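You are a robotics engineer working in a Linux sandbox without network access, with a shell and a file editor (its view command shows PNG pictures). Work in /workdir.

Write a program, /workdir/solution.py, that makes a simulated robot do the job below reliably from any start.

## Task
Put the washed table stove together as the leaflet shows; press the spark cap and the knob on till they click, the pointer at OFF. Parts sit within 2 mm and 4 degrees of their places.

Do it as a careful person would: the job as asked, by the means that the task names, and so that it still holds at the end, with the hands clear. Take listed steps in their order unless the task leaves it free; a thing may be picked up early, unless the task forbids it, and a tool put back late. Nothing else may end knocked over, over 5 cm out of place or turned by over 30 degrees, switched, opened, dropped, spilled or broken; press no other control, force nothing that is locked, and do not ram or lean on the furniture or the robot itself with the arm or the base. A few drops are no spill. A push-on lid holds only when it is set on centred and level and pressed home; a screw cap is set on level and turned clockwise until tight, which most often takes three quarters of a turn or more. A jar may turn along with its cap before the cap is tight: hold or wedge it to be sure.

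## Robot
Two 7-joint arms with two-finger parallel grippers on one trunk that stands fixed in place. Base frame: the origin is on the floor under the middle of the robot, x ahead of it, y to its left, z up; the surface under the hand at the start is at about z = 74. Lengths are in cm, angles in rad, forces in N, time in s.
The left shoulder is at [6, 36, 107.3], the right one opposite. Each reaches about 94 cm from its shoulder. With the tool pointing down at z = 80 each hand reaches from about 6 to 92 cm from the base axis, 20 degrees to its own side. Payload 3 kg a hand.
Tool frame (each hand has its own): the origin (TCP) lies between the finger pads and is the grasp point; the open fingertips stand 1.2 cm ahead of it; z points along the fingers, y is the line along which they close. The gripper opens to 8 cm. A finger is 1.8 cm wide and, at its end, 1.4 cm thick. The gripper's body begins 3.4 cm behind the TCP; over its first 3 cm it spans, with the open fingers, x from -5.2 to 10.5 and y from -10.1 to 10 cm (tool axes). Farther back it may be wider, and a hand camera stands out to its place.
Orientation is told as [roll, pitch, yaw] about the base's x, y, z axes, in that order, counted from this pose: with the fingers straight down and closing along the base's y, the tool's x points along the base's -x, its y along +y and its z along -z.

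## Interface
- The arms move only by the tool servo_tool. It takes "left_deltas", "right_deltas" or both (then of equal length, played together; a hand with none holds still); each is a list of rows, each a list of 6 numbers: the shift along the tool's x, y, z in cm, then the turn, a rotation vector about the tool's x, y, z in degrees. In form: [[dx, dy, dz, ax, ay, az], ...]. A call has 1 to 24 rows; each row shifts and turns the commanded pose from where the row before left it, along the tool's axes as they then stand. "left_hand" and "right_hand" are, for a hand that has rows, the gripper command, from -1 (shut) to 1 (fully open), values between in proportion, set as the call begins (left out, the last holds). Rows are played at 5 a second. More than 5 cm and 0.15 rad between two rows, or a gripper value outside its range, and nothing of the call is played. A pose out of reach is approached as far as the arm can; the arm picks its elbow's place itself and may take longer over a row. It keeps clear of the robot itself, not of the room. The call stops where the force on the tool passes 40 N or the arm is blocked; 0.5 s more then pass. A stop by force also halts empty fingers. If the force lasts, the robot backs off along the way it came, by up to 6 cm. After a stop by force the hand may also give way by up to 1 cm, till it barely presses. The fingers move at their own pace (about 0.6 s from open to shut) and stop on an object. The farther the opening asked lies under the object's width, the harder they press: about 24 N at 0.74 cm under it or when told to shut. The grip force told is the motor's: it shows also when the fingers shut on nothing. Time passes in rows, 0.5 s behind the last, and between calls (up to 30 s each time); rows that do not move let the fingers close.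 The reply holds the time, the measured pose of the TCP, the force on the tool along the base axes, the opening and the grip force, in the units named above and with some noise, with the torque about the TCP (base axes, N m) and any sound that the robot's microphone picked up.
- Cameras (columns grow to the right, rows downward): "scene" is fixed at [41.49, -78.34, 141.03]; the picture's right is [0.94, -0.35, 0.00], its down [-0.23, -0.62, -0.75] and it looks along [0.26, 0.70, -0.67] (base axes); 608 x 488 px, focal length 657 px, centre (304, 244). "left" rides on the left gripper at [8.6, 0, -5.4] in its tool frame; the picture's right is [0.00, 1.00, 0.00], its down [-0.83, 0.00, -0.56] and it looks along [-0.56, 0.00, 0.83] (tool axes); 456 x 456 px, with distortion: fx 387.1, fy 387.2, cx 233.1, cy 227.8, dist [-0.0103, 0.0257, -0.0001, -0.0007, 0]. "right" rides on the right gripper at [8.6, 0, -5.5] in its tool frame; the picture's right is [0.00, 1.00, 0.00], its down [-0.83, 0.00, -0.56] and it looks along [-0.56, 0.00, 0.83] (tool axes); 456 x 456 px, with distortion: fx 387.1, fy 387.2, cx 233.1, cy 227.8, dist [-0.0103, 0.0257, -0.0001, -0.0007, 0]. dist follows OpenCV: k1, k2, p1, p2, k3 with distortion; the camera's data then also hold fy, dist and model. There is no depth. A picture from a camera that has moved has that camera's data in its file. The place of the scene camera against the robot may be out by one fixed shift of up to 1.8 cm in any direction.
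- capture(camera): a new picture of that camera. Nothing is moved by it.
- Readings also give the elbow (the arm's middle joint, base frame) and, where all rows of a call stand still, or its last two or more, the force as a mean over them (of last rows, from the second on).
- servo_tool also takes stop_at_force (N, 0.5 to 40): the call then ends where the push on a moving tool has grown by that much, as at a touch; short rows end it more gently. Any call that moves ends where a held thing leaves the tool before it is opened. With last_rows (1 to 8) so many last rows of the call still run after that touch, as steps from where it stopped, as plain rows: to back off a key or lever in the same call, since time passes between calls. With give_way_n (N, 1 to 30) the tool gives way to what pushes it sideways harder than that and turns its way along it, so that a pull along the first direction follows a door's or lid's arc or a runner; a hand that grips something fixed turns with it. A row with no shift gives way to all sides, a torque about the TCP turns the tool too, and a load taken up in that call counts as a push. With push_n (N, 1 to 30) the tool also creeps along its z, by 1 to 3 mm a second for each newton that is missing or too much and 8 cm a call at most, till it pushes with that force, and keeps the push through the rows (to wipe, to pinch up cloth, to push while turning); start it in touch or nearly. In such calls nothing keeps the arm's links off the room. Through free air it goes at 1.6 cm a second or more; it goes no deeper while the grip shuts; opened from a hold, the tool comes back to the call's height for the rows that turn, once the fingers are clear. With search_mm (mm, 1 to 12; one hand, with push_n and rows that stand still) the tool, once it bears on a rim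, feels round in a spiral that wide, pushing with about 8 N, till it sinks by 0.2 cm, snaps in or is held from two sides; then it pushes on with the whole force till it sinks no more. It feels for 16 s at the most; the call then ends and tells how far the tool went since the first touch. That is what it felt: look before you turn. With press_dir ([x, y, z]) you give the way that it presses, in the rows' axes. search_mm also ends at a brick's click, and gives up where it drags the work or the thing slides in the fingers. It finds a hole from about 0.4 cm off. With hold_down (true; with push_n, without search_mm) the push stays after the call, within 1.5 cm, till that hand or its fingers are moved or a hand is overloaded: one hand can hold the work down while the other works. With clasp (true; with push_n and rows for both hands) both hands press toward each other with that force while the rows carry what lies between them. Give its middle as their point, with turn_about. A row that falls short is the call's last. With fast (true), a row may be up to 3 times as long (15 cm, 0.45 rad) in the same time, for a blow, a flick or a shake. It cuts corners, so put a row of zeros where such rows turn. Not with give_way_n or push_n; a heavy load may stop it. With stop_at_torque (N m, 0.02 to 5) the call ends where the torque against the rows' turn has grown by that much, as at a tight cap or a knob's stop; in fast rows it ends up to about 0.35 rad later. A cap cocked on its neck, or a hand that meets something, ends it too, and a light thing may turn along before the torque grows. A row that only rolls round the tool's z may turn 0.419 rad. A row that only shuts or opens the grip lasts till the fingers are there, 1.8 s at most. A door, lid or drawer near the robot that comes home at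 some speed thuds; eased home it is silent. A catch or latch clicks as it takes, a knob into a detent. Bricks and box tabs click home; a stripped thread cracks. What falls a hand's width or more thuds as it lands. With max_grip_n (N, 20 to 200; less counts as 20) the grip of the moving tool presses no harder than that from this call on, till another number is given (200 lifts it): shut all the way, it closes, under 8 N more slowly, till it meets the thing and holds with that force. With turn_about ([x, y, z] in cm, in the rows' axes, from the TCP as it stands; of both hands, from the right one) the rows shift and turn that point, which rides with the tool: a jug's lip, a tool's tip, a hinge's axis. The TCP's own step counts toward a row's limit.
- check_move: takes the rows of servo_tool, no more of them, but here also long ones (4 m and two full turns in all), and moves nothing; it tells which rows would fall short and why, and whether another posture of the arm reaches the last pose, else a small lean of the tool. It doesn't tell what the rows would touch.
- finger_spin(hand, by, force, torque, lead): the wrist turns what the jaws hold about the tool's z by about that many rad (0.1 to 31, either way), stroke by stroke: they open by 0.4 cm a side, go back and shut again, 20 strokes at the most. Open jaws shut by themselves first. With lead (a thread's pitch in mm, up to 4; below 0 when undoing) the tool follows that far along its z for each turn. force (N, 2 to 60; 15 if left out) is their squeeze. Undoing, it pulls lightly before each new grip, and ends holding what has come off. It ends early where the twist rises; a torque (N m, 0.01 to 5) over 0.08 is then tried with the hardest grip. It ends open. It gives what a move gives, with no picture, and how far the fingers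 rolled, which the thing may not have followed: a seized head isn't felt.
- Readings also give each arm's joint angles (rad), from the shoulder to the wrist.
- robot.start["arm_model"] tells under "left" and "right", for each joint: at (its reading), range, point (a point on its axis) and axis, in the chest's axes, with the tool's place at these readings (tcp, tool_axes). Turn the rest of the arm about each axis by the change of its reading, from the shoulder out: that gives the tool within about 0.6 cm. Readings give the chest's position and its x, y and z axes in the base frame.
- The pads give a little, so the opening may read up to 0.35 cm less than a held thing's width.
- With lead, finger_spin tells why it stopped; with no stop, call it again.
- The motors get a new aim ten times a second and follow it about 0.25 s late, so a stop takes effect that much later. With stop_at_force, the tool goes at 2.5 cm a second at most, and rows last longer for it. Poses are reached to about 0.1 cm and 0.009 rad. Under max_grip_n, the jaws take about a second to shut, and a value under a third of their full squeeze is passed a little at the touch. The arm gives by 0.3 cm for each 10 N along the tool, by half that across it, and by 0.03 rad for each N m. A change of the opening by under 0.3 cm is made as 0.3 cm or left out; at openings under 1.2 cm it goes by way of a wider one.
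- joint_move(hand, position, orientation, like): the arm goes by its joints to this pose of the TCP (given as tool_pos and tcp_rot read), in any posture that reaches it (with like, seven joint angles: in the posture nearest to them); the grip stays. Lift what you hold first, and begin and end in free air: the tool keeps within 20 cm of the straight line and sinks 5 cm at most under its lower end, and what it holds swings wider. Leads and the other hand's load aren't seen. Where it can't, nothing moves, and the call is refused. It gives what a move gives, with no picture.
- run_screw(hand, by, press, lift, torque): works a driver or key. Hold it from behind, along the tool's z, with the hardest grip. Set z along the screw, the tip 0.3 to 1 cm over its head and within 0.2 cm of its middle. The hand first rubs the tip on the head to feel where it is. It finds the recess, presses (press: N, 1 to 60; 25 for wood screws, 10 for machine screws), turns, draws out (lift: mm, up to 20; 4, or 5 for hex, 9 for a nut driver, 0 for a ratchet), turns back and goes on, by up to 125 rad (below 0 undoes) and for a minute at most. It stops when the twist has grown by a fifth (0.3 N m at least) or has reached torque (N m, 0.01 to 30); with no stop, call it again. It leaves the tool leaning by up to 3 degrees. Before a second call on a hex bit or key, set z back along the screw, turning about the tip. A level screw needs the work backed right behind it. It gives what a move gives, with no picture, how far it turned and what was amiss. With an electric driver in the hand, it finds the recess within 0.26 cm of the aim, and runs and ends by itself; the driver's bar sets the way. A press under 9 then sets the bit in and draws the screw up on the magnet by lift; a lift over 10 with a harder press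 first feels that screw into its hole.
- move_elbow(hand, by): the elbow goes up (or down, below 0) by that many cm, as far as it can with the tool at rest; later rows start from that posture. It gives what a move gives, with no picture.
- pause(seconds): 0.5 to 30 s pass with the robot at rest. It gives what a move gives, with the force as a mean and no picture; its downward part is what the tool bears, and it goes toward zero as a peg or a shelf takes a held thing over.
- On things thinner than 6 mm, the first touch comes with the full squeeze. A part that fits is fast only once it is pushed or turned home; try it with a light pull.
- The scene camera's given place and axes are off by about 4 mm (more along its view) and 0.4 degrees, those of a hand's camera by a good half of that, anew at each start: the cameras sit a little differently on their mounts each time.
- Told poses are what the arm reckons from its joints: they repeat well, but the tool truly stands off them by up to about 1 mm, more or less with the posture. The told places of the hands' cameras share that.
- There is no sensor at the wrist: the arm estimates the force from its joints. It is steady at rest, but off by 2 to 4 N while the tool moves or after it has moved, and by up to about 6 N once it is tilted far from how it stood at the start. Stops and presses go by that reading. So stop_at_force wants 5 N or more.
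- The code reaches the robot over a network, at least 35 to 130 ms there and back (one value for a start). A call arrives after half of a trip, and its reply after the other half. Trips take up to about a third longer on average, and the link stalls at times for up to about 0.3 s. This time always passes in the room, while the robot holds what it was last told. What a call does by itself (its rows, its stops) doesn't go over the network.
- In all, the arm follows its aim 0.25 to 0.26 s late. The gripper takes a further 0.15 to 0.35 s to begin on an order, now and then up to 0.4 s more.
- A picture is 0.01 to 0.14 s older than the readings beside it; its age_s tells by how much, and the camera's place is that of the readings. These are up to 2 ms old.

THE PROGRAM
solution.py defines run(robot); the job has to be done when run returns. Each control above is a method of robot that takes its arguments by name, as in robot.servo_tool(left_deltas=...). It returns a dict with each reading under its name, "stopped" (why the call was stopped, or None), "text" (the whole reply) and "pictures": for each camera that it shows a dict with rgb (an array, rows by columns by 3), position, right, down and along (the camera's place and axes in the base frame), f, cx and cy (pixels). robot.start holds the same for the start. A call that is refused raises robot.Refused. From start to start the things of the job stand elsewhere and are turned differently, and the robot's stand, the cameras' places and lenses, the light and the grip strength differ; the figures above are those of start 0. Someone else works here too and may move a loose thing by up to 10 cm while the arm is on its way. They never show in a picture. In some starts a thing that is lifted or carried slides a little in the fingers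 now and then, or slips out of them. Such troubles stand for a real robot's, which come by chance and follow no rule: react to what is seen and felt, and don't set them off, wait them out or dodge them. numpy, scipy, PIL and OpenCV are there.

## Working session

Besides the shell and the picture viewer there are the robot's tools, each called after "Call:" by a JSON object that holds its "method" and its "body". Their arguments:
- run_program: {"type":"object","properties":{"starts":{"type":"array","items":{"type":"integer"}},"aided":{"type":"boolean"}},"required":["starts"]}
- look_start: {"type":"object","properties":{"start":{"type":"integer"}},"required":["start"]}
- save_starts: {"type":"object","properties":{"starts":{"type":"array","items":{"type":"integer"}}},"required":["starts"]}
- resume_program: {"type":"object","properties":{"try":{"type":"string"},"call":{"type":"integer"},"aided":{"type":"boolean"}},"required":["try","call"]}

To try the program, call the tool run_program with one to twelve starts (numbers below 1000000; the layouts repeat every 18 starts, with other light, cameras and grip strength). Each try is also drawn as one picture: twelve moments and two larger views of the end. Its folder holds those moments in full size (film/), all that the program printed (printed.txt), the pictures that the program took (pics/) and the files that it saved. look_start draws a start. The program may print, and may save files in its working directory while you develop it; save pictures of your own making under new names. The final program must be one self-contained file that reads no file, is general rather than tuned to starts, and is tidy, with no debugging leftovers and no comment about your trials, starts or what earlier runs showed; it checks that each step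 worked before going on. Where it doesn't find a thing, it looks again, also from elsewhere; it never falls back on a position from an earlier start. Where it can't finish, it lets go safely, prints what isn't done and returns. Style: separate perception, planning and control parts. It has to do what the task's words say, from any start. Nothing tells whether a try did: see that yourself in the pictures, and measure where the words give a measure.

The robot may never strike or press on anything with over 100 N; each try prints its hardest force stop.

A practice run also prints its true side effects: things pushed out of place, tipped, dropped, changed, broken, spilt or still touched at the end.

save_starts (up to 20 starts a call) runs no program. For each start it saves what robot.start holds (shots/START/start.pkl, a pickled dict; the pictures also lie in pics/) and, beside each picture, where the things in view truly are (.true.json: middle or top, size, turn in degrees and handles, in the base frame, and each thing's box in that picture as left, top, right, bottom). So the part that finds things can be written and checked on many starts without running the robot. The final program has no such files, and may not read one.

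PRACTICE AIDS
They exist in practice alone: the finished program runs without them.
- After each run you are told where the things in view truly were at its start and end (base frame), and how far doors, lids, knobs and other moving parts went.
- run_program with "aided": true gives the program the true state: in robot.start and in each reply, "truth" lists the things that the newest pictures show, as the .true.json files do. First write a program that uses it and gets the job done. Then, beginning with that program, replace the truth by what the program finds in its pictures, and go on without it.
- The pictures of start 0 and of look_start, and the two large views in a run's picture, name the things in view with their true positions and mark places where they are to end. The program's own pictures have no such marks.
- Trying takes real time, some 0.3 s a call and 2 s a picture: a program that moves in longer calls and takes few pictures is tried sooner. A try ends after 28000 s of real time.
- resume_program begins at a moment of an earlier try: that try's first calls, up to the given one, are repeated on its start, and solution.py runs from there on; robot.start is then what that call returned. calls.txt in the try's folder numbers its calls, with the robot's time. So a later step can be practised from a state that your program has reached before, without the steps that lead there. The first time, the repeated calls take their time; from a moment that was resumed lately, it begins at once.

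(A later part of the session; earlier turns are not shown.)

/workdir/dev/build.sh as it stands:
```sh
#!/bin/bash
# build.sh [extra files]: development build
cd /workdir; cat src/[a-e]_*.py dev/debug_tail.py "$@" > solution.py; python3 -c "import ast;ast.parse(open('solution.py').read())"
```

View /workdir/dev/m1.png

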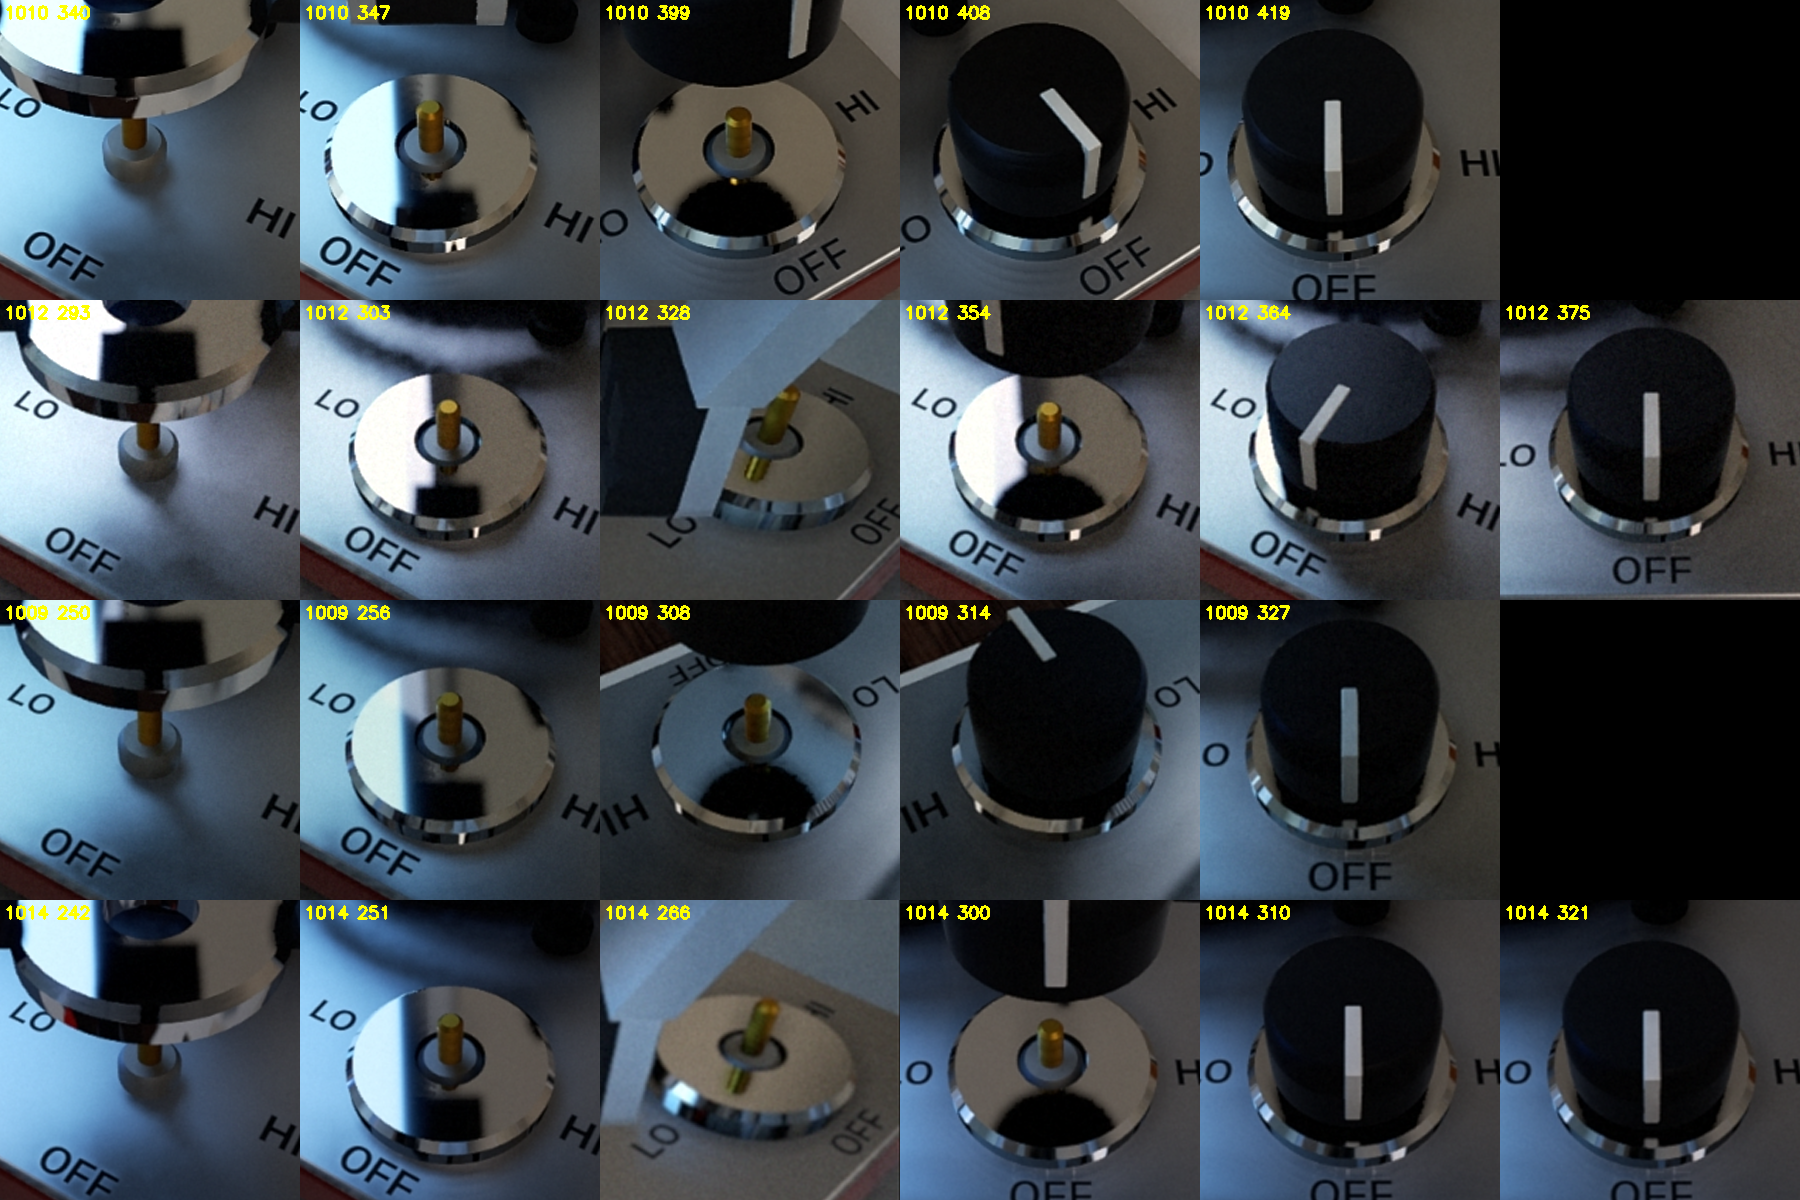

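Call:
{"method": "run_program", "body": {"starts": [1020,1021,1022,1023,1024,1025,1026,1027,1028,1029,1030,1031]}}

```text
start 1020: the program ran to its end; ended at 648 s after 357 calls; force stops 0; side effects: none; picture: runs/043_start1020/film.png
truly, at the start (base frame, cm): blue spill dish middle [64.6, -8.5, 74.7], turned -83.0 degrees; burner body middle [49.3, -7.7, 75.4], turned 174.0 degrees; small brass crown middle [54.4, 25.8, 75.0], turned 12.0 degrees; small flame disc middle [60.4, 26.1, 74.6], turned 156.0 degrees; large brass crown middle [47.1, -23.5, 74.7], turned 84.0 degrees; black flame ring middle [51.3, 43.5, 74.5], turned 122.0 degrees; pan support middle [74.4, 46.0, 77.0], turned -123.0 degrees; chrome bezel middle [56.7, -22.2, 74.3], turned -80.0 degrees; stove knob middle [82.9, -24.5, 75.1], turned -100.0 degrees; red spark cap middle [45.7, 24.4, 74.8], turned 156.0 degrees; table stove middle [58.5, 11.0, 77.5], turned -90.0 degrees; coconut cham-cham middle [51.8, -47.2, 75.5], turned -180.0 degrees; press handle middle [49.8, 59.3, 74.8], turned -180.0 degrees; sweets plate middle [51.8, -50.0, 74.8], turned 90.0 degrees; stove leaflet middle [81.3, 3.7, 88.7], turned -89.0 degrees
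truly, at the end (base frame, cm): blue spill dish middle [61.0, 11.0, 79.7], turned -84.0 degrees; burner body middle [61.0, 11.1, 80.5], turned -140.0 degrees; small brass crown middle [61.0, 11.1, 82.0], turned -48.0 degrees; small flame disc middle [61.0, 11.0, 83.0], turned -116.0 degrees; large brass crown middle [61.0, 11.1, 81.4], turned 116.0 degrees; black flame ring middle [61.0, 11.1, 82.1], turned 107.0 degrees; pan support middle [61.0, 11.0, 82.0], turned -180.0 degrees; chrome bezel middle [49.2, 5.8, 79.3], turned -50.0 degrees; stove knob middle [49.2, 5.8, 80.9], turned -90.0 degrees; red spark cap middle [49.0, 16.8, 80.1], turned -67.0 degrees; steel katori bowl middle [37.8, -43.5, 75.4], turned 90.0 degrees; steel katori bowl middle [37.8, -54.5, 75.4], turned 90.0 degrees; table stove middle [58.5, 11.0, 77.5], turned -90.0 degrees; coconut cham-cham middle [51.8, -47.2, 75.5], turned -180.0 degrees; coconut cham-cham middle [51.8, -52.7, 75.5], turned -180.0 degrees; sweets plate middle [51.8, -50.0, 74.8], turned 90.0 degrees
The stove is put together.

start 1021: the program ran to its end; ended at 1079 s after 357 calls; force stops 0; side effects: ts centre on the floor; picture: runs/043_start1021/film.png
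truly, at the start (base frame, cm): blue spill dish middle [65.1, -12.1, 74.7], turned -91.0 degrees; burner body middle [44.1, -9.7, 75.4], turned 116.0 degrees; small brass crown middle [47.6, 34.6, 75.0], turned -90.0 degrees; small flame disc middle [50.4, 28.8, 74.6], turned -146.0 degrees; large brass crown middle [48.2, -22.6, 74.7], turned -167.0 degrees; black flame ring middle [50.5, 49.0, 74.5], turned 24.0 degrees; pan support middle [69.8, 39.2, 77.0], turned 34.0 degrees; chrome bezel middle [58.6, -24.7, 74.3], turned -91.0 degrees; stove knob middle [80.1, -22.7, 75.1], turned -133.0 degrees; red spark cap middle [47.7, 39.7, 74.8], turned -69.0 degrees; table stove middle [58.5, 11.0, 77.5], turned -90.0 degrees; stove leaflet middle [80.7, 4.0, 88.7], turned -92.0 degrees
truly, at the end (base frame, cm): blue spill dish middle [61.0, 10.9, 79.7], turned -92.0 degrees; burner body middle [61.0, 11.0, 80.5], turned 162.0 degrees; small brass crown middle [61.0, 11.0, 82.0], turned -46.0 degrees; large brass crown middle [48.2, -22.6, 74.7], turned -167.0 degrees; pan support middle [69.8, 39.2, 77.0], turned 34.0 degrees; chrome bezel middle [58.6, -24.7, 74.3], turned -91.0 degrees; stove knob middle [80.1, -22.7, 75.1], turned -133.0 degrees; steel katori bowl middle [37.8, -43.5, 75.4], turned 90.0 degrees; steel katori bowl middle [37.8, -54.5, 75.4], turned 90.0 degrees; coconut cham-cham middle [51.8, -47.2, 75.5], turned -180.0 degrees; table stove middle [58.5, 11.0, 77.5], turned -90.0 degrees; coconut cham-cham middle [51.8, -52.7, 75.5], turned -180.0 degrees; sweets plate middle [51.8, -50.0, 74.8], turned 90.0 degrees; stove leaflet middle [80.7, 4.0, 88.7], turned -92.0 degrees
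The flame disc has slipped out of the fingers.
The flame disc has slipped out of the fingers.
Stopped: no hand can get at the flame disc
Not done: flame disc (not fitted); large crown (not fitted); flame ring (not fitted); pan support (not fitted); bezel (not fitted); spark cap (not fitted); knob (not fitted)

start 1022: the program ran to its end; ended at 568 s after 281 calls; force stops 0; side effects: none; picture: runs/043_start1022/film.png
truly, at the start (base frame, cm): blue spill dish middle [71.1, -16.5, 74.7], turned -91.0 degrees; burner body middle [51.4, -10.6, 75.4], turned -87.0 degrees; small brass crown middle [54.7, 27.4, 75.0], turned -88.0 degrees; small flame disc middle [66.3, 23.5, 74.6], turned -101.0 degrees; large brass crown middle [51.1, -23.7, 74.7], turned 110.0 degrees; black flame ring middle [58.7, 36.7, 74.5], turned -155.0 degrees; pan support middle [81.0, 31.8, 77.0], turned 80.0 degrees; chrome bezel middle [56.5, -34.9, 74.3], turned -118.0 degrees; stove knob middle [60.4, -25.4, 75.1], turned 178.0 degrees; red spark cap middle [57.9, 22.3, 74.8], turned -26.0 degrees; table stove middle [63.5, 6.0, 77.5], turned -90.0 degrees; stove leaflet middle [86.3, -2.1, 88.7], turned -92.0 degrees; steel katori bowl middle [42.8, -48.5, 75.4], turned 90.0 degrees; press handle middle [54.8, 54.3, 74.8], turned -180.0 degrees
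truly, at the end (base frame, cm): blue spill dish middle [65.9, 6.0, 79.7], turned -91.0 degrees; burner body middle [66.0, 6.0, 80.5], turned -104.0 degrees; small brass crown middle [66.0, 6.0, 82.0], turned -42.0 degrees; small flame disc middle [66.1, 6.0, 83.0], turned -41.0 degrees; large brass crown middle [66.0, 5.9, 81.4], turned 128.0 degrees; black flame ring middle [66.0, 5.9, 82.1], turned -157.0 degrees; pan support middle [66.0, 6.0, 82.0], turned 0.0 degrees; chrome bezel middle [54.1, 0.9, 79.3], turned -88.0 degrees; stove knob middle [54.2, 0.8, 80.9], turned -90.0 degrees; red spark cap middle [54.0, 11.8, 80.1], turned 19.0 degrees; steel katori bowl middle [42.8, -48.5, 75.4], turned 90.0 degrees; table stove middle [63.5, 6.0, 77.5], turned -90.0 degrees; steel katori bowl middle [42.8, -59.5, 75.4], turned 90.0 degrees; coconut cham-cham middle [56.8, -52.2, 75.5], turned -180.0 degrees; sweets plate middle [56.8, -55.0, 74.8], turned 90.0 degrees; coconut cham-cham middle [56.8, -57.7, 75.5], turned -180.0 degrees
The stove is put together.

start 1023: the program ran to its end; ended at 565 s after 300 calls; force stops 0; side effects: none; picture: runs/043_start1023/film.png
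truly, at the start (base frame, cm): blue spill dish middle [69.1, -23.5, 74.7], turned -87.0 degrees; burner body middle [51.7, -21.4, 75.4], turned -94.0 degrees; small brass crown middle [62.1, 17.9, 75.0], turned -87.0 degrees; small flame disc middle [52.9, 12.9, 74.6], turned -135.0 degrees; large brass crown middle [54.4, -39.2, 74.7], turned -141.0 degrees; black flame ring middle [58.1, 30.3, 74.5], turned 76.0 degrees; pan support middle [77.6, 22.6, 77.0], turned -146.0 degrees; chrome bezel middle [67.2, -36.2, 74.3], turned 168.0 degrees; stove knob middle [75.2, -39.7, 75.1], turned 25.0 degrees; red spark cap middle [55.9, 21.7, 74.8], turned -90.0 degrees; table stove middle [63.5, -4.0, 77.5], turned -90.0 degrees; stove leaflet middle [86.4, -12.0, 88.7], turned -90.0 degrees; press handle middle [54.8, 44.3, 74.8], turned -180.0 degrees
truly, at the end (base frame, cm): blue spill dish middle [66.0, -4.0, 79.7], turned -86.0 degrees; burner body middle [66.0, -4.0, 80.5], turned -93.0 degrees; small brass crown middle [66.1, -3.9, 82.0], turned -119.0 degrees; small flame disc middle [66.0, -4.0, 83.0], turned -78.0 degrees; large brass crown middle [66.0, -4.0, 81.4], turned -117.0 degrees; black flame ring middle [66.1, -4.0, 82.1], turned 74.0 degrees; pan support middle [66.0, -3.9, 82.0], turned 180.0 degrees; chrome bezel middle [54.2, -9.2, 79.3], turned -163.0 degrees; stove knob middle [54.2, -9.2, 80.9], turned -90.0 degrees; red spark cap middle [54.0, 1.8, 80.1], turned -136.0 degrees; steel noodle bowl middle [41.8, 45.3, 75.4], turned -90.0 degrees; table stove middle [63.5, -4.0, 77.5], turned -90.0 degrees; press handle middle [54.8, 44.3, 74.8], turned -180.0 degrees; stove leaflet middle [86.4, -12.0, 88.7], turned -90.0 degrees
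The stove is put together.

start 1024: the program ran to its end; ended at 607 s after 312 calls; force stops 0; side effects: none; picture: runs/043_start1024/film.png
truly, at the start (base frame, cm): blue spill dish middle [67.3, -16.9, 74.7], turned -92.0 degrees; burner body middle [52.0, -12.3, 75.4], turned -166.0 degrees; small brass crown middle [71.1, 20.9, 75.0], turned -60.0 degrees; small flame disc middle [52.9, 24.4, 74.6], turned 25.0 degrees; large brass crown middle [52.5, -26.8, 74.7], turned 78.0 degrees; black flame ring middle [48.1, 37.8, 74.5], turned -13.0 degrees; pan support middle [76.8, 36.5, 77.0], turned -140.0 degrees; chrome bezel middle [70.0, -33.1, 74.3], turned -28.0 degrees; stove knob middle [86.0, -29.1, 75.1], turned -95.0 degrees; red spark cap middle [46.7, 10.8, 74.8], turned -51.0 degrees; coconut cham-cham middle [56.8, -52.3, 75.5], turned -180.0 degrees; steel katori bowl middle [42.8, -48.5, 75.4], turned 90.0 degrees; table stove middle [63.5, 6.0, 77.5], turned -90.0 degrees; sweets plate middle [56.8, -55.0, 74.8], turned 90.0 degrees; coconut cham-cham middle [56.8, -57.8, 75.5], turned -180.0 degrees
truly, at the end (base frame, cm): blue spill dish middle [65.9, 6.0, 79.7], turned -92.0 degrees; burner body middle [66.0, 6.0, 80.5], turned 164.0 degrees; small brass crown middle [66.0, 5.9, 82.0], turned -4.0 degrees; small flame disc middle [65.9, 5.9, 83.0], turned 56.0 degrees; large brass crown middle [66.0, 6.0, 81.4], turned 108.0 degrees; black flame ring middle [65.9, 6.0, 82.1], turned -28.0 degrees; pan support middle [66.0, 5.9, 82.0], turned 180.0 degrees; chrome bezel middle [54.1, 0.8, 79.3], turned 2.0 degrees; stove knob middle [54.2, 0.8, 80.9], turned -90.0 degrees; red spark cap middle [54.0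, 11.8, 80.1], turned -95.0 degrees; steel katori bowl middle [42.8, -48.5, 75.4], turned 90.0 degrees; table stove middle [63.5, 6.0, 77.5], turned -90.0 degrees; steel katori bowl middle [42.8, -59.5, 75.4], turned 90.0 degrees; coconut cham-cham middle [56.8, -52.3, 75.5], turned -180.0 degrees; sweets plate middle [56.8, -55.0, 74.8], turned 90.0 degrees; coconut cham-cham middle [56.8, -57.8, 75.5], turned -180.0 degrees
The stove is put together.

start 1025: the program ran to its end; ended at 568 s after 302 calls; force stops 0; side effects: none; picture: runs/043_start1025/film.png
truly, at the start (base frame, cm): blue spill dish middle [73.5, -10.7, 74.7], turned -89.0 degrees; burner body middle [57.5, -6.4, 75.4], turned -82.0 degrees; small brass crown middle [70.0, 26.3, 75.0], turned 116.0 degrees; small flame disc middle [54.1, 33.1, 74.6], turned -142.0 degrees; large brass crown middle [54.8, -20.0, 74.7], turned 145.0 degrees; black flame ring middle [67.9, 42.7, 74.5], turned -25.0 degrees; pan support middle [85.9, 35.6, 77.0], turned 3.0 degrees; chrome bezel middle [67.4, -22.9, 74.3], turned 102.0 degrees; stove knob middle [83.6, -25.1, 75.1], turned 176.0 degrees; red spark cap middle [64.0, 28.0, 74.8], turned -146.0 degrees; table stove middle [68.5, 11.0, 77.5], turned -90.0 degrees; coconut cham-cham middle [61.8, -47.3, 75.5], turned -180.0 degrees; steel katori bowl middle [47.8, -43.5, 75.4], turned 90.0 degrees; stove leaflet middle [90.9, 2.4, 88.7], turned -91.0 degrees; sweets plate middle [61.8, -50.0, 74.8], turned 90.0 degrees
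truly, at the end (base frame, cm): blue spill dish middle [70.9, 11.0, 79.7], turned -88.0 degrees; burner body middle [71.0, 11.0, 80.5], turned -67.0 degrees; small brass crown middle [71.0, 11.0, 82.0], turned -154.0 degrees; small flame disc middle [71.0, 11.0, 83.0], turned -139.0 degrees; large brass crown middle [71.1, 11.0, 81.4], turned 145.0 degrees; black flame ring middle [71.0, 11.0, 82.1], turned 5.0 degrees; pan support middle [71.0, 11.0, 82.0], turned 0.0 degrees; chrome bezel middle [59.2, 5.8, 79.3], turned 132.0 degrees; stove knob middle [59.2, 5.8, 80.9], turned -90.0 degrees; red spark cap middle [59.0, 16.8, 80.1], turned -100.0 degrees; steel katori bowl middle [47.8, -43.5, 75.4], turned 90.0 degrees; table stove middle [68.5, 11.0, 77.5], turned -90.0 degrees; steel katori bowl middle [47.8, -54.5, 75.4], turned 90.0 degrees; coconut cham-cham middle [61.8, -47.3, 75.5], turned -180.0 degrees; coconut cham-cham middle [61.8, -52.8, 75.5], turned -180.0 degrees; sweets plate middle [61.8, -50.0, 74.8], turned 90.0 degrees
The stove is put together.

start 1026: the program ran to its end; ended at 582 s after 293 calls; force stops 0; side effects: none; picture: runs/043_start1026/film.png
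truly, at the start (base frame, cm): blue spill dish middle [73.1, -25.1, 74.7], turned -96.0 degrees; burner body middle [57.6, -26.2, 75.4], turned -134.0 degrees; small brass crown middle [66.2, 13.8, 75.0], turned -85.0 degrees; small flame disc middle [60.0, 11.3, 74.6], turned 5.0 degrees; large brass crown middle [60.5, -39.5, 74.7], turned 108.0 degrees; black flame ring middle [58.9, 28.3, 74.5], turned -32.0 degrees; pan support middle [80.3, 24.2, 77.0], turned 87.0 degrees; chrome bezel middle [77.0, -38.7, 74.3], turned -82.0 degrees; stove knob middle [83.7, -39.4, 75.1], turned 99.0 degrees; red spark cap middle [52.5, 1.2, 74.8], turned 92.0 degrees; table stove middle [68.5, -4.0, 77.5], turned -90.0 degrees; press handle middle [59.8, 44.3, 74.8], turned -180.0 degrees; steel noodle bowl middle [46.8, 45.3, 75.4], turned -90.0 degrees
truly, at the end (base frame, cm): blue spill dish middle [71.0, -4.0, 79.7], turned -97.0 degrees; burner body middle [71.0, -3.9, 80.5], turned -134.0 degrees; small brass crown middle [71.0, -3.9, 82.0], turned 19.0 degrees; small flame disc middle [71.0, -4.0, 83.0], turned -86.0 degrees; large brass crown middle [71.0, -4.0, 81.4], turned 108.0 degrees; black flame ring middle [70.9, -4.0, 82.1], turned -29.0 degrees; pan support middle [70.9, -4.0, 82.0], turned 90.0 degrees; chrome bezel middle [59.2, -9.1, 79.3], turned -52.0 degrees; stove knob middle [59.2, -9.2, 80.9], turned -89.0 degrees; red spark cap middle [59.0, 1.8, 80.1], turned 48.0 degrees; dough roll middle [36.3, 45.3, 76.4], turned -90.0 degrees; dough saucer middle [36.3, 45.3, 74.6], turned 90.0 degrees; steel barrel middle [44.8, 54.8, 76.6], turned -90.0 degrees; steel noodle bowl middle [46.8, 45.3, 75.4], turned -90.0 degrees; wooden piston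 middle [35.8, 54.8, 75.6], turned -90.0 degrees; table stove middle [68.5, -4.0, 77.5], turned -90.0 degrees
The stove is put together.

start 1027: the program ran to its end; ended at 544 s after 278 calls; force stops 0; side effects: none; picture: runs/043_start1027/film.png
truly, at the start (base frame, cm): blue spill dish middle [65.4, -9.4, 74.7], turned -96.0 degrees; burner body middle [46.2, -7.7, 75.4], turned -87.0 degrees; small brass crown middle [45.1, 25.3, 75.0], turned -92.0 degrees; small flame disc middle [59.5, 47.1, 74.6], turned 96.0 degrees; large brass crown middle [47.5, -27.9, 74.7], turned -67.0 degrees; black flame ring middle [50.6, 36.5, 74.5], turned -34.0 degrees; pan support middle [73.9, 36.3, 77.0], turned 9.0 degrees; chrome bezel middle [48.2, -18.1, 74.3], turned 88.0 degrees; stove knob middle [67.9, -22.8, 75.1], turned 119.0 degrees; red spark cap middle [51.4, 25.4, 74.8], turned -157.0 degrees; table stove middle [58.5, 11.0, 77.5], turned -90.0 degrees; stove leaflet middle [81.9, 0.5, 88.7], turned -90.0 degrees
truly, at the end (base frame, cm): blue spill dish middle [60.9, 11.1, 79.7], turned -96.0 degrees; burner body middle [61.0, 11.1, 80.5], turned -27.0 degrees; small brass crown middle [61.0, 11.1, 82.0], turned -17.0 degrees; small flame disc middle [61.0, 11.0, 83.0], turned 96.0 degrees; large brass crown middle [60.9, 11.0, 81.4], turned -37.0 degrees; black flame ring middle [60.9, 11.0, 82.1], turned -36.0 degrees; pan support middle [61.0, 11.0, 82.0], turned 0.0 degrees; chrome bezel middle [49.2, 5.8, 79.3], turned 118.0 degrees; stove knob middle [49.2, 5.8, 80.9], turned -90.0 degrees; red spark cap middle [49.0, 16.8, 80.1], turned -113.0 degrees; steel katori bowl middle [37.8, -43.5, 75.4], turned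 90.0 degrees; steel katori bowl middle [37.8, -54.5, 75.4], turned 90.0 degrees; table stove middle [58.5, 11.0, 77.5], turned -90.0 degrees; coconut cham-cham middle [51.8, -47.2, 75.5], turned -180.0 degrees; coconut cham-cham middle [51.8, -52.7, 75.5], turned -180.0 degrees; sweets plate middle [51.8, -50.0, 74.8], turned 90.0 degrees
The stove is put together.

start 1028: the program ran to its end; ended at 591 s after 322 calls; force stops 1, the hardest at 40 N; side effects: none; picture: runs/043_start1028/film.png
truly, at the start (base frame, cm): blue spill dish middle [68.8, -24.5, 74.7], turned -95.0 degrees; burner body middle [52.8, -24.6, 75.4], turned -177.0 degrees; small brass crown middle [63.7, 11.3, 75.0], turned 64.0 degrees; small flame disc middle [52.8, 12.2, 74.6], turned -124.0 degrees; large brass crown middle [54.8, -38.6, 74.7], turned 96.0 degrees; black flame ring middle [50.2, 28.3, 74.5], turned -130.0 degrees; pan support middle [68.9, 28.8, 77.0], turned -20.0 degrees; chrome bezel middle [81.4, -40.7, 74.3], turned 92.0 degrees; stove knob middle [73.0, -36.2, 75.1], turned 12.0 degrees; red spark cap middle [46.4, 4.4, 74.8], turned -104.0 degrees; table stove middle [63.5, -4.0, 77.5], turned -90.0 degrees; stove leaflet middle [85.5, -12.0, 88.7], turned -88.0 degrees
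truly, at the end (base frame, cm): blue spill dish middle [66.0, -4.1, 79.7], turned -96.0 degrees; burner body middle [66.0, -4.0, 80.5], turned -164.0 degrees; small brass crown middle [66.0, -4.0, 82.0], turned 155.0 degrees; small flame disc middle [66.0, -4.0, 83.0], turned -79.0 degrees; large brass crown middle [66.0, -4.0, 81.4], turned 85.0 degrees; black flame ring middle [66.0, -3.9, 82.1], turned 175.0 degrees; pan support middle [65.9, -3.9, 82.0], turned -90.0 degrees; chrome bezel middle [54.2, -9.2, 79.3], turned 76.0 degrees; stove knob middle [54.2, -9.2, 80.9], turned -90.0 degrees; red spark cap middle [54.0, 1.8, 80.1], turned -150.0 degrees; table stove middle [63.5, -4.0, 77.5], turned -90.0 degrees; press handle middle [54.8, 44.3, 74.8], turned -180.0 degrees; stove leaflet middle [85.5, -12.0, 88.7], turned -88.0 degrees
The stove is put together.

start 1029: the program ran to its end; ended at 561 s after 284 calls; force stops 0; side effects: none; picture: runs/043_start1029/film.png
truly, at the start (base frame, cm): blue spill dish middle [74.3, -15.5, 74.7], turned -87.0 degrees; burner body middle [57.2, -12.7, 75.4], turned -87.0 degrees; small brass crown middle [70.1, 23.6, 75.0], turned 74.0 degrees; small flame disc middle [57.6, 21.7, 74.6], turned -76.0 degrees; large brass crown middle [55.4, -23.2, 74.7], turned -88.0 degrees; black flame ring middle [66.8, 37.2, 74.5], turned 8.0 degrees; pan support middle [86.4, 32.2, 77.0], turned -166.0 degrees; chrome bezel middle [82.3, -29.1, 74.3], turned -29.0 degrees; stove knob middle [67.1, -32.4, 75.1], turned 159.0 degrees; red spark cap middle [63.0, 24.5, 74.8], turned -99.0 degrees; table stove middle [68.5, 6.0, 77.5], turned -90.0 degrees
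truly, at the end (base frame, cm): blue spill dish middle [70.8, 6.0, 79.7], turned -86.0 degrees; burner body middle [70.9, 6.0, 80.5], turned -41.0 degrees; small brass crown middle [70.9, 6.0, 82.0], turned 149.0 degrees; small flame disc middle [71.0, 5.9, 83.0], turned -151.0 degrees; large brass crown middle [70.8, 6.0, 81.4], turned -55.0 degrees; black flame ring middle [70.9, 6.0, 82.1], turned -9.0 degrees; pan support middle [71.1, 6.0, 82.0], turned -180.0 degrees; chrome bezel middle [59.2, 0.8, 79.3], turned -15.0 degrees; stove knob middle [59.1, 0.8, 80.9], turned -91.0 degrees; red spark cap middle [58.9, 11.8, 80.1], turned -69.0 degrees; steel katori bowl middle [47.8, -48.5, 75.4], turned 90.0 degrees; table stove middle [68.4, 6.0, 77.5], turned -90.0 degrees; steel katori bowl middle [47.8, -59.5, 75.4], turned 90.0 degrees; coconut cham-cham middle [61.8, -52.2, 75.5], turned -180.0 degrees; sweets plate middle [61.8, -55.0, 74.8], turned 90.0 degrees; coconut cham-cham middle [61.8, -57.7, 75.5], turned -180.0 degrees
The bezel has slipped out of the fingers.
The stove is put together.

start 1030: the program ran to its end; ended at 574 s after 286 calls; force stops 0; side effects: none; picture: runs/043_start1030/film.png
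truly, at the start (base frame, cm): blue spill dish middle [73.1, -19.9, 74.7], turned -90.0 degrees; burner body middle [57.1, -16.7, 75.4], turned 157.0 degrees; small brass crown middle [60.2, 37.1, 75.0], turned 60.0 degrees; small flame disc middle [58.8, 15.9, 74.6], turned -95.0 degrees; large brass crown middle [58.6, -32.1, 74.7], turned 151.0 degrees; black flame ring middle [56.5, 28.5, 74.5], turned 89.0 degrees; pan support middle [74.9, 23.4, 77.0], turned -90.0 degrees; chrome bezel middle [72.0, -39.5, 74.3], turned -84.0 degrees; stove knob middle [81.8, -32.7, 75.1], turned -34.0 degrees; red spark cap middle [76.3, 34.9, 74.8], turned -112.0 degrees; table stove middle [68.5, 1.0, 77.5], turned -90.0 degrees; stove leaflet middle [91.8, -4.5, 88.7], turned -89.0 degrees; coconut cham-cham middle [61.8, -57.2, 75.5], turned -180.0 degrees; steel katori bowl middle [47.8, -53.5, 75.4], turned 90.0 degrees; press handle middle [59.8, 49.3, 74.8], turned -180.0 degrees
truly, at the end (base frame, cm): blue spill dish middle [71.0, 1.0, 79.7], turned -91.0 degrees; burner body middle [70.9, 1.0, 80.5], turned 140.0 degrees; small brass crown middle [70.9, 1.0, 82.0], turned 44.0 degrees; small flame disc middle [71.0, 0.9, 83.0], turned 174.0 degrees; large brass crown middle [70.9, 0.9, 81.4], turned -164.0 degrees; black flame ring middle [70.9, 1.0, 82.1], turned 90.0 degrees; pan support middle [71.0, 1.0, 82.0], turned -91.0 degrees; chrome bezel middle [59.2, -4.1, 79.3], turned -54.0 degrees; stove knob middle [59.2, -4.2, 80.9], turned -90.0 degrees; red spark cap middle [59.0, 6.8, 80.1], turned -156.0 degrees; table stove middle [68.5, 1.0, 77.5], turned -90.0 degrees; steel katori bowl middle [47.8, -53.5, 75.4], turned 90.0 degrees; steel katori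 bowl middle [47.8, -64.5, 75.4], turned 90.0 degrees; coconut cham-cham middle [61.8, -57.2, 75.5], turned -180.0 degrees; stove leaflet middle [91.8, -4.5, 88.7], turned -89.0 degrees; sweets plate middle [61.8, -60.0, 74.8], turned 90.0 degrees
The stove is put together.

start 1031: the program ran to its end; ended at 568 s after 292 calls; force stops 1, the hardest at 40 N; side effects: none; picture: runs/043_start1031/film.png
truly, at the start (base frame, cm): blue spill dish middle [62.7, -10.3, 74.7], turned -89.0 degrees; burner body middle [47.8, -10.9, 75.4], turned -17.0 degrees; small brass crown middle [52.1, 31.4, 75.0], turned 126.0 degrees; small flame disc middle [46.0, 31.4, 74.6], turned 101.0 degrees; large brass crown middle [47.5, -24.4, 74.7], turned -124.0 degrees; black flame ring middle [47.5, 41.9, 74.5], turned -173.0 degrees; pan support middle [70.3, 38.2, 77.0], turned -95.0 degrees; chrome bezel middle [58.7, -23.5, 74.3], turned -110.0 degrees; stove knob middle [71.4, -22.2, 75.1], turned -74.0 degrees; red spark cap middle [58.4, 43.4, 74.8], turned -33.0 degrees; table stove middle [58.5, 11.0, 77.5], turned -90.0 degrees; stove leaflet middle [80.3, 4.7, 88.7], turned -88.0 degrees; coconut cham-cham middle [51.8, -47.3, 75.5], turned -180.0 degrees; steel katori bowl middle [37.8, -43.5, 75.4], turned 90.0 degrees; sweets plate middle [51.8, -50.0, 74.8], turned 90.0 degrees; coconut cham-cham middle [51.8, -52.8, 75.5], turned -180.0 degrees
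truly, at the end (base frame, cm): blue spill dish middle [61.0, 11.0, 79.7], turned -90.0 degrees; burner body middle [61.1, 11.0, 80.5], turned -31.0 degrees; small brass crown middle [61.0, 11.1, 82.0], turned 171.0 degrees; small flame disc middle [61.1, 11.0, 83.0], turned 117.0 degrees; large brass crown middle [61.0, 11.0, 81.4], turned -95.0 degrees; black flame ring middle [61.0, 11.0, 82.1], turned -175.0 degrees; pan support middle [61.0, 11.1, 82.0], turned 180.0 degrees; chrome bezel middle [49.2, 5.7, 79.3], turned -64.0 degrees; stove knob middle [49.2, 5.8, 80.9], turned -90.0 degrees; red spark cap middle [49.0, 16.8, 80.1], turned -78.0 degrees; steel katori bowl middle [37.8, -43.5, 75.4], turned 90.0 degrees; steel katori bowl middle [37.8, -54.5, 75.4], turned 90.0 degrees; table stove middle [58.5, 11.0, 77.5], turned -90.0 degrees; coconut cham-cham middle [51.8, -47.3, 75.5], turned -180.0 degrees; coconut cham-cham middle [51.8, -52.8, 75.5], turned -180.0 degrees; sweets plate middle [51.8, -50.0, 74.8], turned 90.0 degrees
The stove is put together.
```

```bash
cd /workdir && python3 - <<'E'
import cv2,glob,json,numpy as np
fs=sorted(glob.glob('runs/043_start1021/pics/*.png')); print(len(fs),[f.split('/')[-1][:-4] for f in fs])
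ims=[]
for f in fs[27:51]:
    im=cv2.rotate(cv2.imread(f),cv2.ROTATE_180); im=cv2.resize((255*(im/255.)**0.75).astype(np.uint8),(300,300),interpolation=cv2.INTER_AREA)
    d=json.load(open(f[:-3]+'json')); cv2.putText(im,f.split('/')[-1][:-4]+' '+str([round(x) for x in d['position']]),(4,292),0,0.5,(0,255,255),2); ims.append(im)
cv2.imwrite('dev/m1.png',np.vstack([np.hstack(ims[i:i+6]) for i in range(0,24,6)]))
E
for s in 1028 1031; do echo == $s; grep -v -E "servo_tool$|capture$" runs/043_start$s/calls.txt | head; done; cat runs/043_start1028/printed.txt; head -c 700 runs/043_start1028/pics/$(ls runs/043_start1028/pics | grep json | tail -1)
```

```text
107 ['000_left', '000_right', '000_scene', '004_left', '010_left', '014_left', '017_left', '020_left', '022_left', '025_left', '028_left', '035_right', '039_right', '043_right', '045_right', '048_right', '051_right', '054_right', '061_right', '068_right', '070_right', '082_right', '091_left', '097_left', '100_left', '110_left', '115_left', '121_left', '124_left', '131_left', '136_left', '143_left', '147_left', '151_left', '153_left', '156_left', '159_left', '162_left', '164_left', '167_left', '169_left', '173_left', '177_left', '180_left', '201_right', '203_right', '206_right', '210_right', '217_left', '219_left', '222_left', '224_left', '227_left', '233_right', '238_left', '242_right', '247_left', '251_right', '256_left', '260_right', '264_left', '269_right', '271_right', '275_left', '277_left', '280_left', '284_left', '286_left', '289_left', '291_left', '293_left', '296_left', '299_left', '301_left', '304_left', '308_left', '311_left', '313_left', '316_left', '318_left', '320_left', '322_left', '326_left', '331_left', '333_left', '337_right', '342_left', '346_right', '350_left', '354_right', '358_right', '362_left',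 '366_right', '370_left', '374_right', '379_left', '382_left', '384_left', '388_left', '392_left', '395_left', '397_left', '399_left', '401_left', '404_left', '407_left', '409_left']
== 1028
296 544.6 s joint_move
== 1031
The stove is put together.
{"position": [45.5, -9.24, 110.63], "right": [-0.2381, 0.9713, 0.0015], "down": [0.8033, 0.1959, 0.5625], "along": [0.546, 0.1351, -0.8268], "f": 387.1, "cx": 233.1, "cy": 227.8, "fy": 387.2, "dist": [-0.0103, 0.0257, -0.0001, -0.0007, 0], "model": "radial", "age_s": 0.131}
```

View /workdir/dev/m1.png

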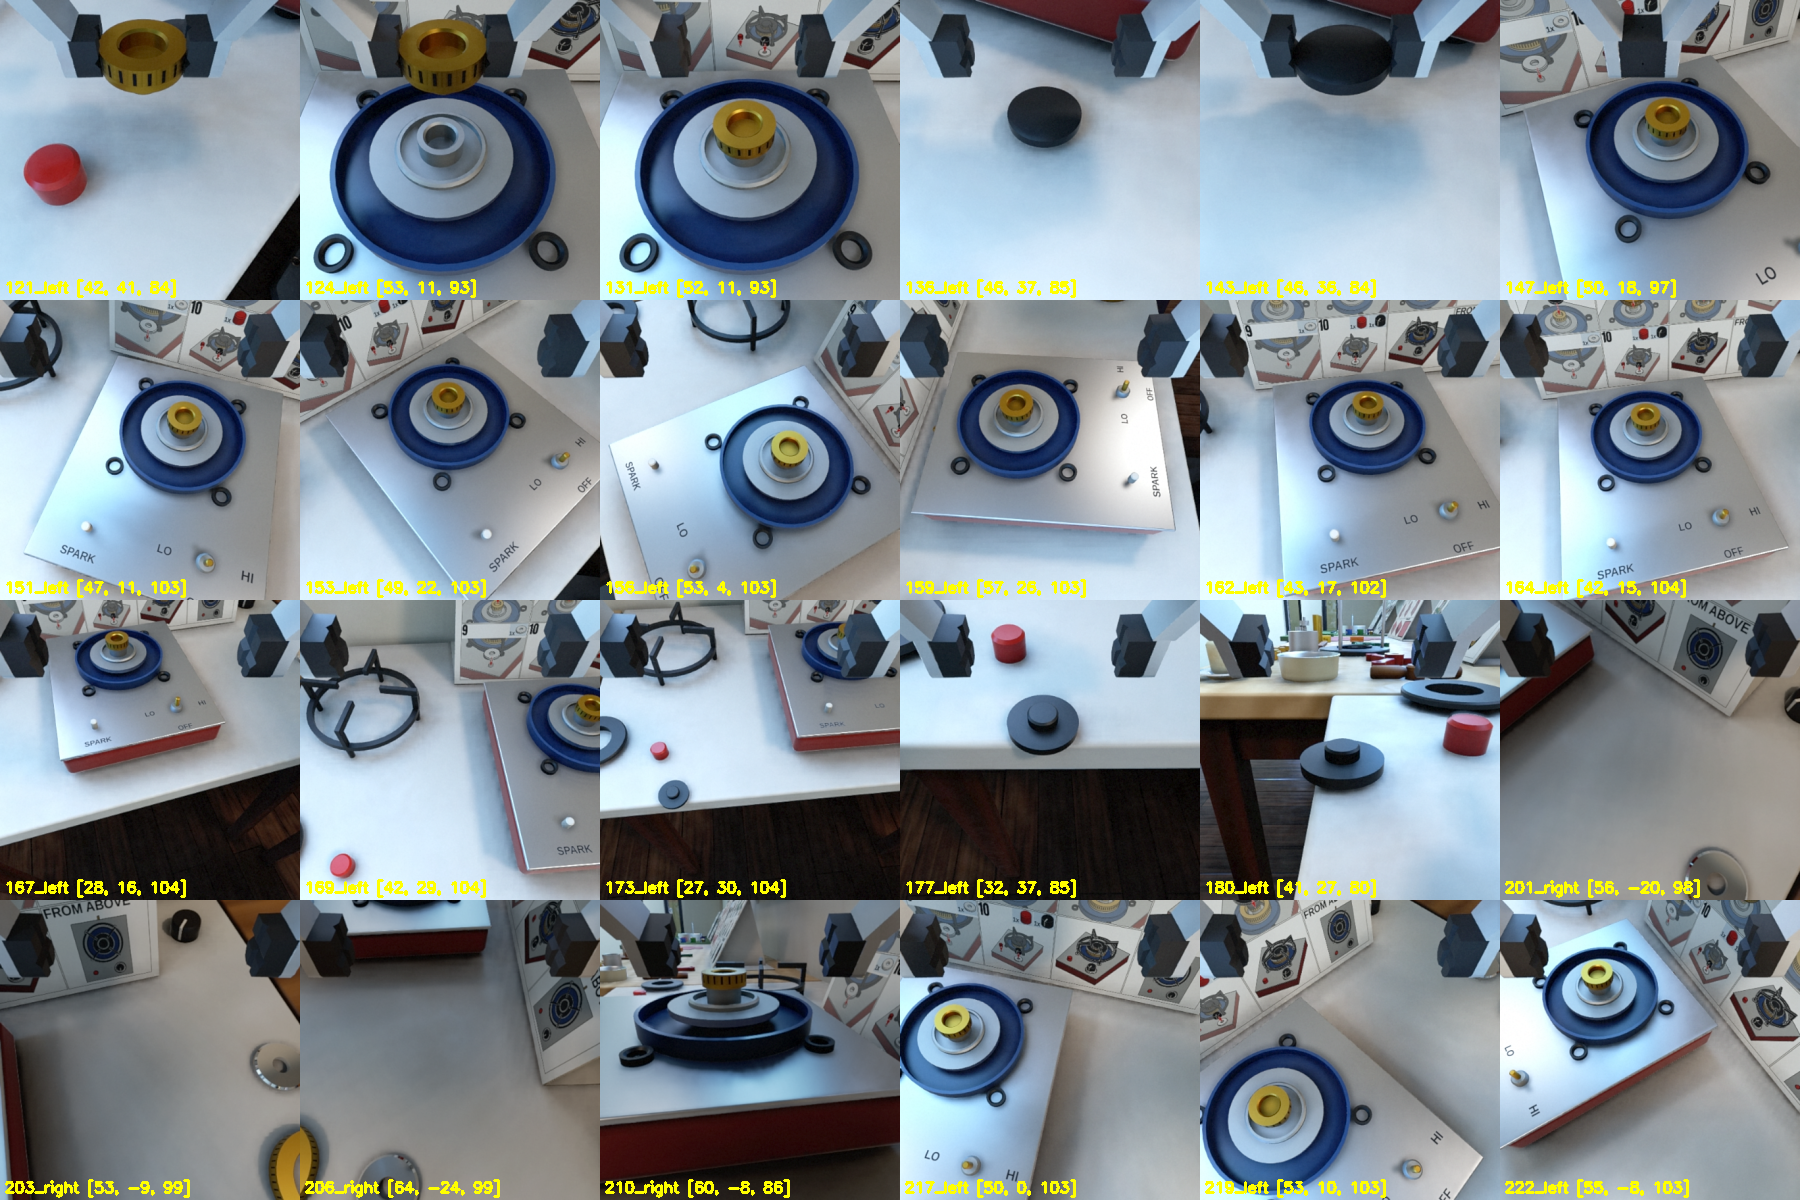

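```bash
cd /workdir && cmp solution.py final_a.py && bash dev/build.sh
```

```text
(no output)
```

Call:
{"method": "run_program", "body": {"starts": [1028,1031,1021], "aided": true}}

```text
start 1028: the program ran to its end; ended at 620 s after 339 calls; force stops 0; side effects: none; picture: runs/044_start1028/film.png
truly, at the start (base frame, cm): blue spill dish middle [68.8, -24.5, 74.7], turned -95.0 degrees; burner body middle [52.8, -24.6, 75.4], turned -177.0 degrees; small brass crown middle [63.7, 11.3, 75.0], turned 64.0 degrees; small flame disc middle [52.8, 12.2, 74.6], turned -124.0 degrees; large brass crown middle [54.8, -38.6, 74.7], turned 96.0 degrees; black flame ring middle [50.2, 28.3, 74.5], turned -130.0 degrees; pan support middle [68.9, 28.8, 77.0], turned -20.0 degrees; chrome bezel middle [81.4, -40.7, 74.3], turned 92.0 degrees; stove knob middle [73.0, -36.2, 75.1], turned 12.0 degrees; red spark cap middle [46.4, 4.4, 74.8], turned -104.0 degrees; table stove middle [63.5, -4.0, 77.5], turned -90.0 degrees; stove leaflet middle [85.5, -12.0, 88.7], turned -88.0 degrees
truly, at the end (base frame, cm): blue spill dish middle [66.1, -4.0, 79.7], turned -96.0 degrees; burner body middle [66.0, -4.0, 80.5], turned -180.0 degrees; small brass crown middle [66.1, -4.0, 82.0], turned 153.0 degrees; small flame disc middle [66.0, -4.0, 83.0], turned -79.0 degrees; large brass crown middle [66.0, -4.0, 81.4], turned 74.0 degrees; black flame ring middle [66.0, -3.9, 82.1], turned 168.0 degrees; pan support middle [66.0, -3.9, 82.0], turned -90.0 degrees; chrome bezel middle [54.2, -9.2, 79.3], turned 76.0 degrees; stove knob middle [54.2, -9.2, 80.9], turned -90.0 degrees; red spark cap middle [54.0, 1.8, 80.1], turned -150.0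 degrees; table stove middle [63.5, -4.0, 77.5], turned -90.0 degrees; press handle middle [54.8, 44.3, 74.8], turned -180.0 degrees; stove leaflet middle [85.5, -12.0, 88.7], turned -88.0 degrees
The stove is put together.

start 1031: the program ran to its end; ended at 645 s after 343 calls; force stops 0; side effects: none; picture: runs/044_start1031/film.png
truly, at the start (base frame, cm): blue spill dish middle [62.7, -10.3, 74.7], turned -89.0 degrees; burner body middle [47.8, -10.9, 75.4], turned -17.0 degrees; small brass crown middle [52.1, 31.4, 75.0], turned 126.0 degrees; small flame disc middle [46.0, 31.4, 74.6], turned 101.0 degrees; large brass crown middle [47.5, -24.4, 74.7], turned -124.0 degrees; black flame ring middle [47.5, 41.9, 74.5], turned -173.0 degrees; pan support middle [70.3, 38.2, 77.0], turned -95.0 degrees; chrome bezel middle [58.7, -23.5, 74.3], turned -110.0 degrees; stove knob middle [71.4, -22.2, 75.1], turned -74.0 degrees; red spark cap middle [58.4, 43.4, 74.8], turned -33.0 degrees; table stove middle [58.5, 11.0, 77.5], turned -90.0 degrees; stove leaflet middle [80.3, 4.7, 88.7], turned -88.0 degrees; coconut cham-cham middle [51.8, -47.3, 75.5], turned -180.0 degrees; steel katori bowl middle [37.8, -43.5, 75.4], turned 90.0 degrees; sweets plate middle [51.8, -50.0, 74.8], turned 90.0 degrees; coconut cham-cham middle [51.8, -52.8, 75.5], turned -180.0 degrees
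truly, at the end (base frame, cm): blue spill dish middle [60.9, 11.0, 79.7], turned -90.0 degrees; burner body middle [61.1, 11.0, 80.5], turned -32.0 degrees; small brass crown middle [61.0, 11.0, 82.0], turned 168.0 degrees; small flame disc middle [61.1, 11.0, 83.0], turned 131.0 degrees; large brass crown middle [61.1, 11.0, 81.4], turned -94.0 degrees; black flame ring middle [61.0, 11.0, 82.1], turned 170.0 degrees; pan support middle [61.0, 11.0, 82.0], turned -180.0 degrees; chrome bezel middle [49.2, 5.8, 79.3], turned -96.0 degrees; stove knob middle [49.2, 5.8, 80.9], turned -91.0 degrees; red spark cap middle [49.0, 16.8, 80.1], turned -77.0 degrees; steel katori bowl middle [37.8, -43.5, 75.4], turned 90.0 degrees; steel katori bowl middle [37.8, -54.5, 75.4], turned 90.0 degrees; table stove middle [58.5, 11.0, 77.5], turned -90.0 degrees; coconut cham-cham middle [51.8, -47.3, 75.5], turned -180.0 degrees; coconut cham-cham middle [51.8, -52.8, 75.5], turned -180.0 degrees; sweets plate middle [51.8, -50.0, 74.8], turned 90.0 degrees
The spill dish has slipped out of the fingers.
The stove is put together.

start 1021: the program ran to its end; ended at 596 s after 310 calls; force stops 0; side effects: none; picture: runs/044_start1021/film.png
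truly, at the start (base frame, cm): blue spill dish middle [65.1, -12.1, 74.7], turned -91.0 degrees; burner body middle [44.1, -9.7, 75.4], turned 116.0 degrees; small brass crown middle [47.6, 34.6, 75.0], turned -90.0 degrees; small flame disc middle [50.4, 28.8, 74.6], turned -146.0 degrees; large brass crown middle [48.2, -22.6, 74.7], turned -167.0 degrees; black flame ring middle [50.5, 49.0, 74.5], turned 24.0 degrees; pan support middle [69.8, 39.2, 77.0], turned 34.0 degrees; chrome bezel middle [58.6, -24.7, 74.3], turned -91.0 degrees; stove knob middle [80.1, -22.7, 75.1], turned -133.0 degrees; red spark cap middle [47.7, 39.7, 74.8], turned -69.0 degrees; table stove middle [58.5, 11.0, 77.5], turned -90.0 degrees; stove leaflet middle [80.7, 4.0, 88.7], turned -92.0 degrees
truly, at the end (base frame, cm): blue spill dish middle [61.0, 10.9, 79.7], turned -93.0 degrees; burner body middle [61.0, 11.1, 80.5], turned 147.0 degrees; small brass crown middle [61.0, 11.1, 82.0], turned -44.0 degrees; small flame disc middle [61.0, 11.0, 83.0], turned -103.0 degrees; large brass crown middle [61.0, 11.2, 81.4], turned -138.0 degrees; black flame ring middle [60.9, 11.1, 82.1], turned 4.0 degrees; pan support middle [61.0, 11.1, 82.0], turned 0.0 degrees; chrome bezel middle [49.2, 5.7, 79.3], turned -61.0 degrees; stove knob middle [49.2, 5.8, 80.9], turned -89.0 degrees; red spark cap middle [49.0, 16.8, 80.1], turned -112.0 degrees; steel katori bowl middle [37.8, -43.5, 75.4], turned 90.0 degrees; steel katori bowl middle [37.8, -54.5, 75.4], turned 90.0 degrees; table stove middle [58.5, 11.0, 77.5], turned -90.0 degrees; coconut cham-cham middle [51.8, -47.2, 75.5], turned -180.0 degrees; coconut cham-cham middle [51.8, -52.7, 75.5], turned -180.0 degrees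; sweets plate middle [51.8, -50.0, 74.8], turned 90.0 degrees
The spill dish has slipped out of the fingers.
The stove is put together.
```

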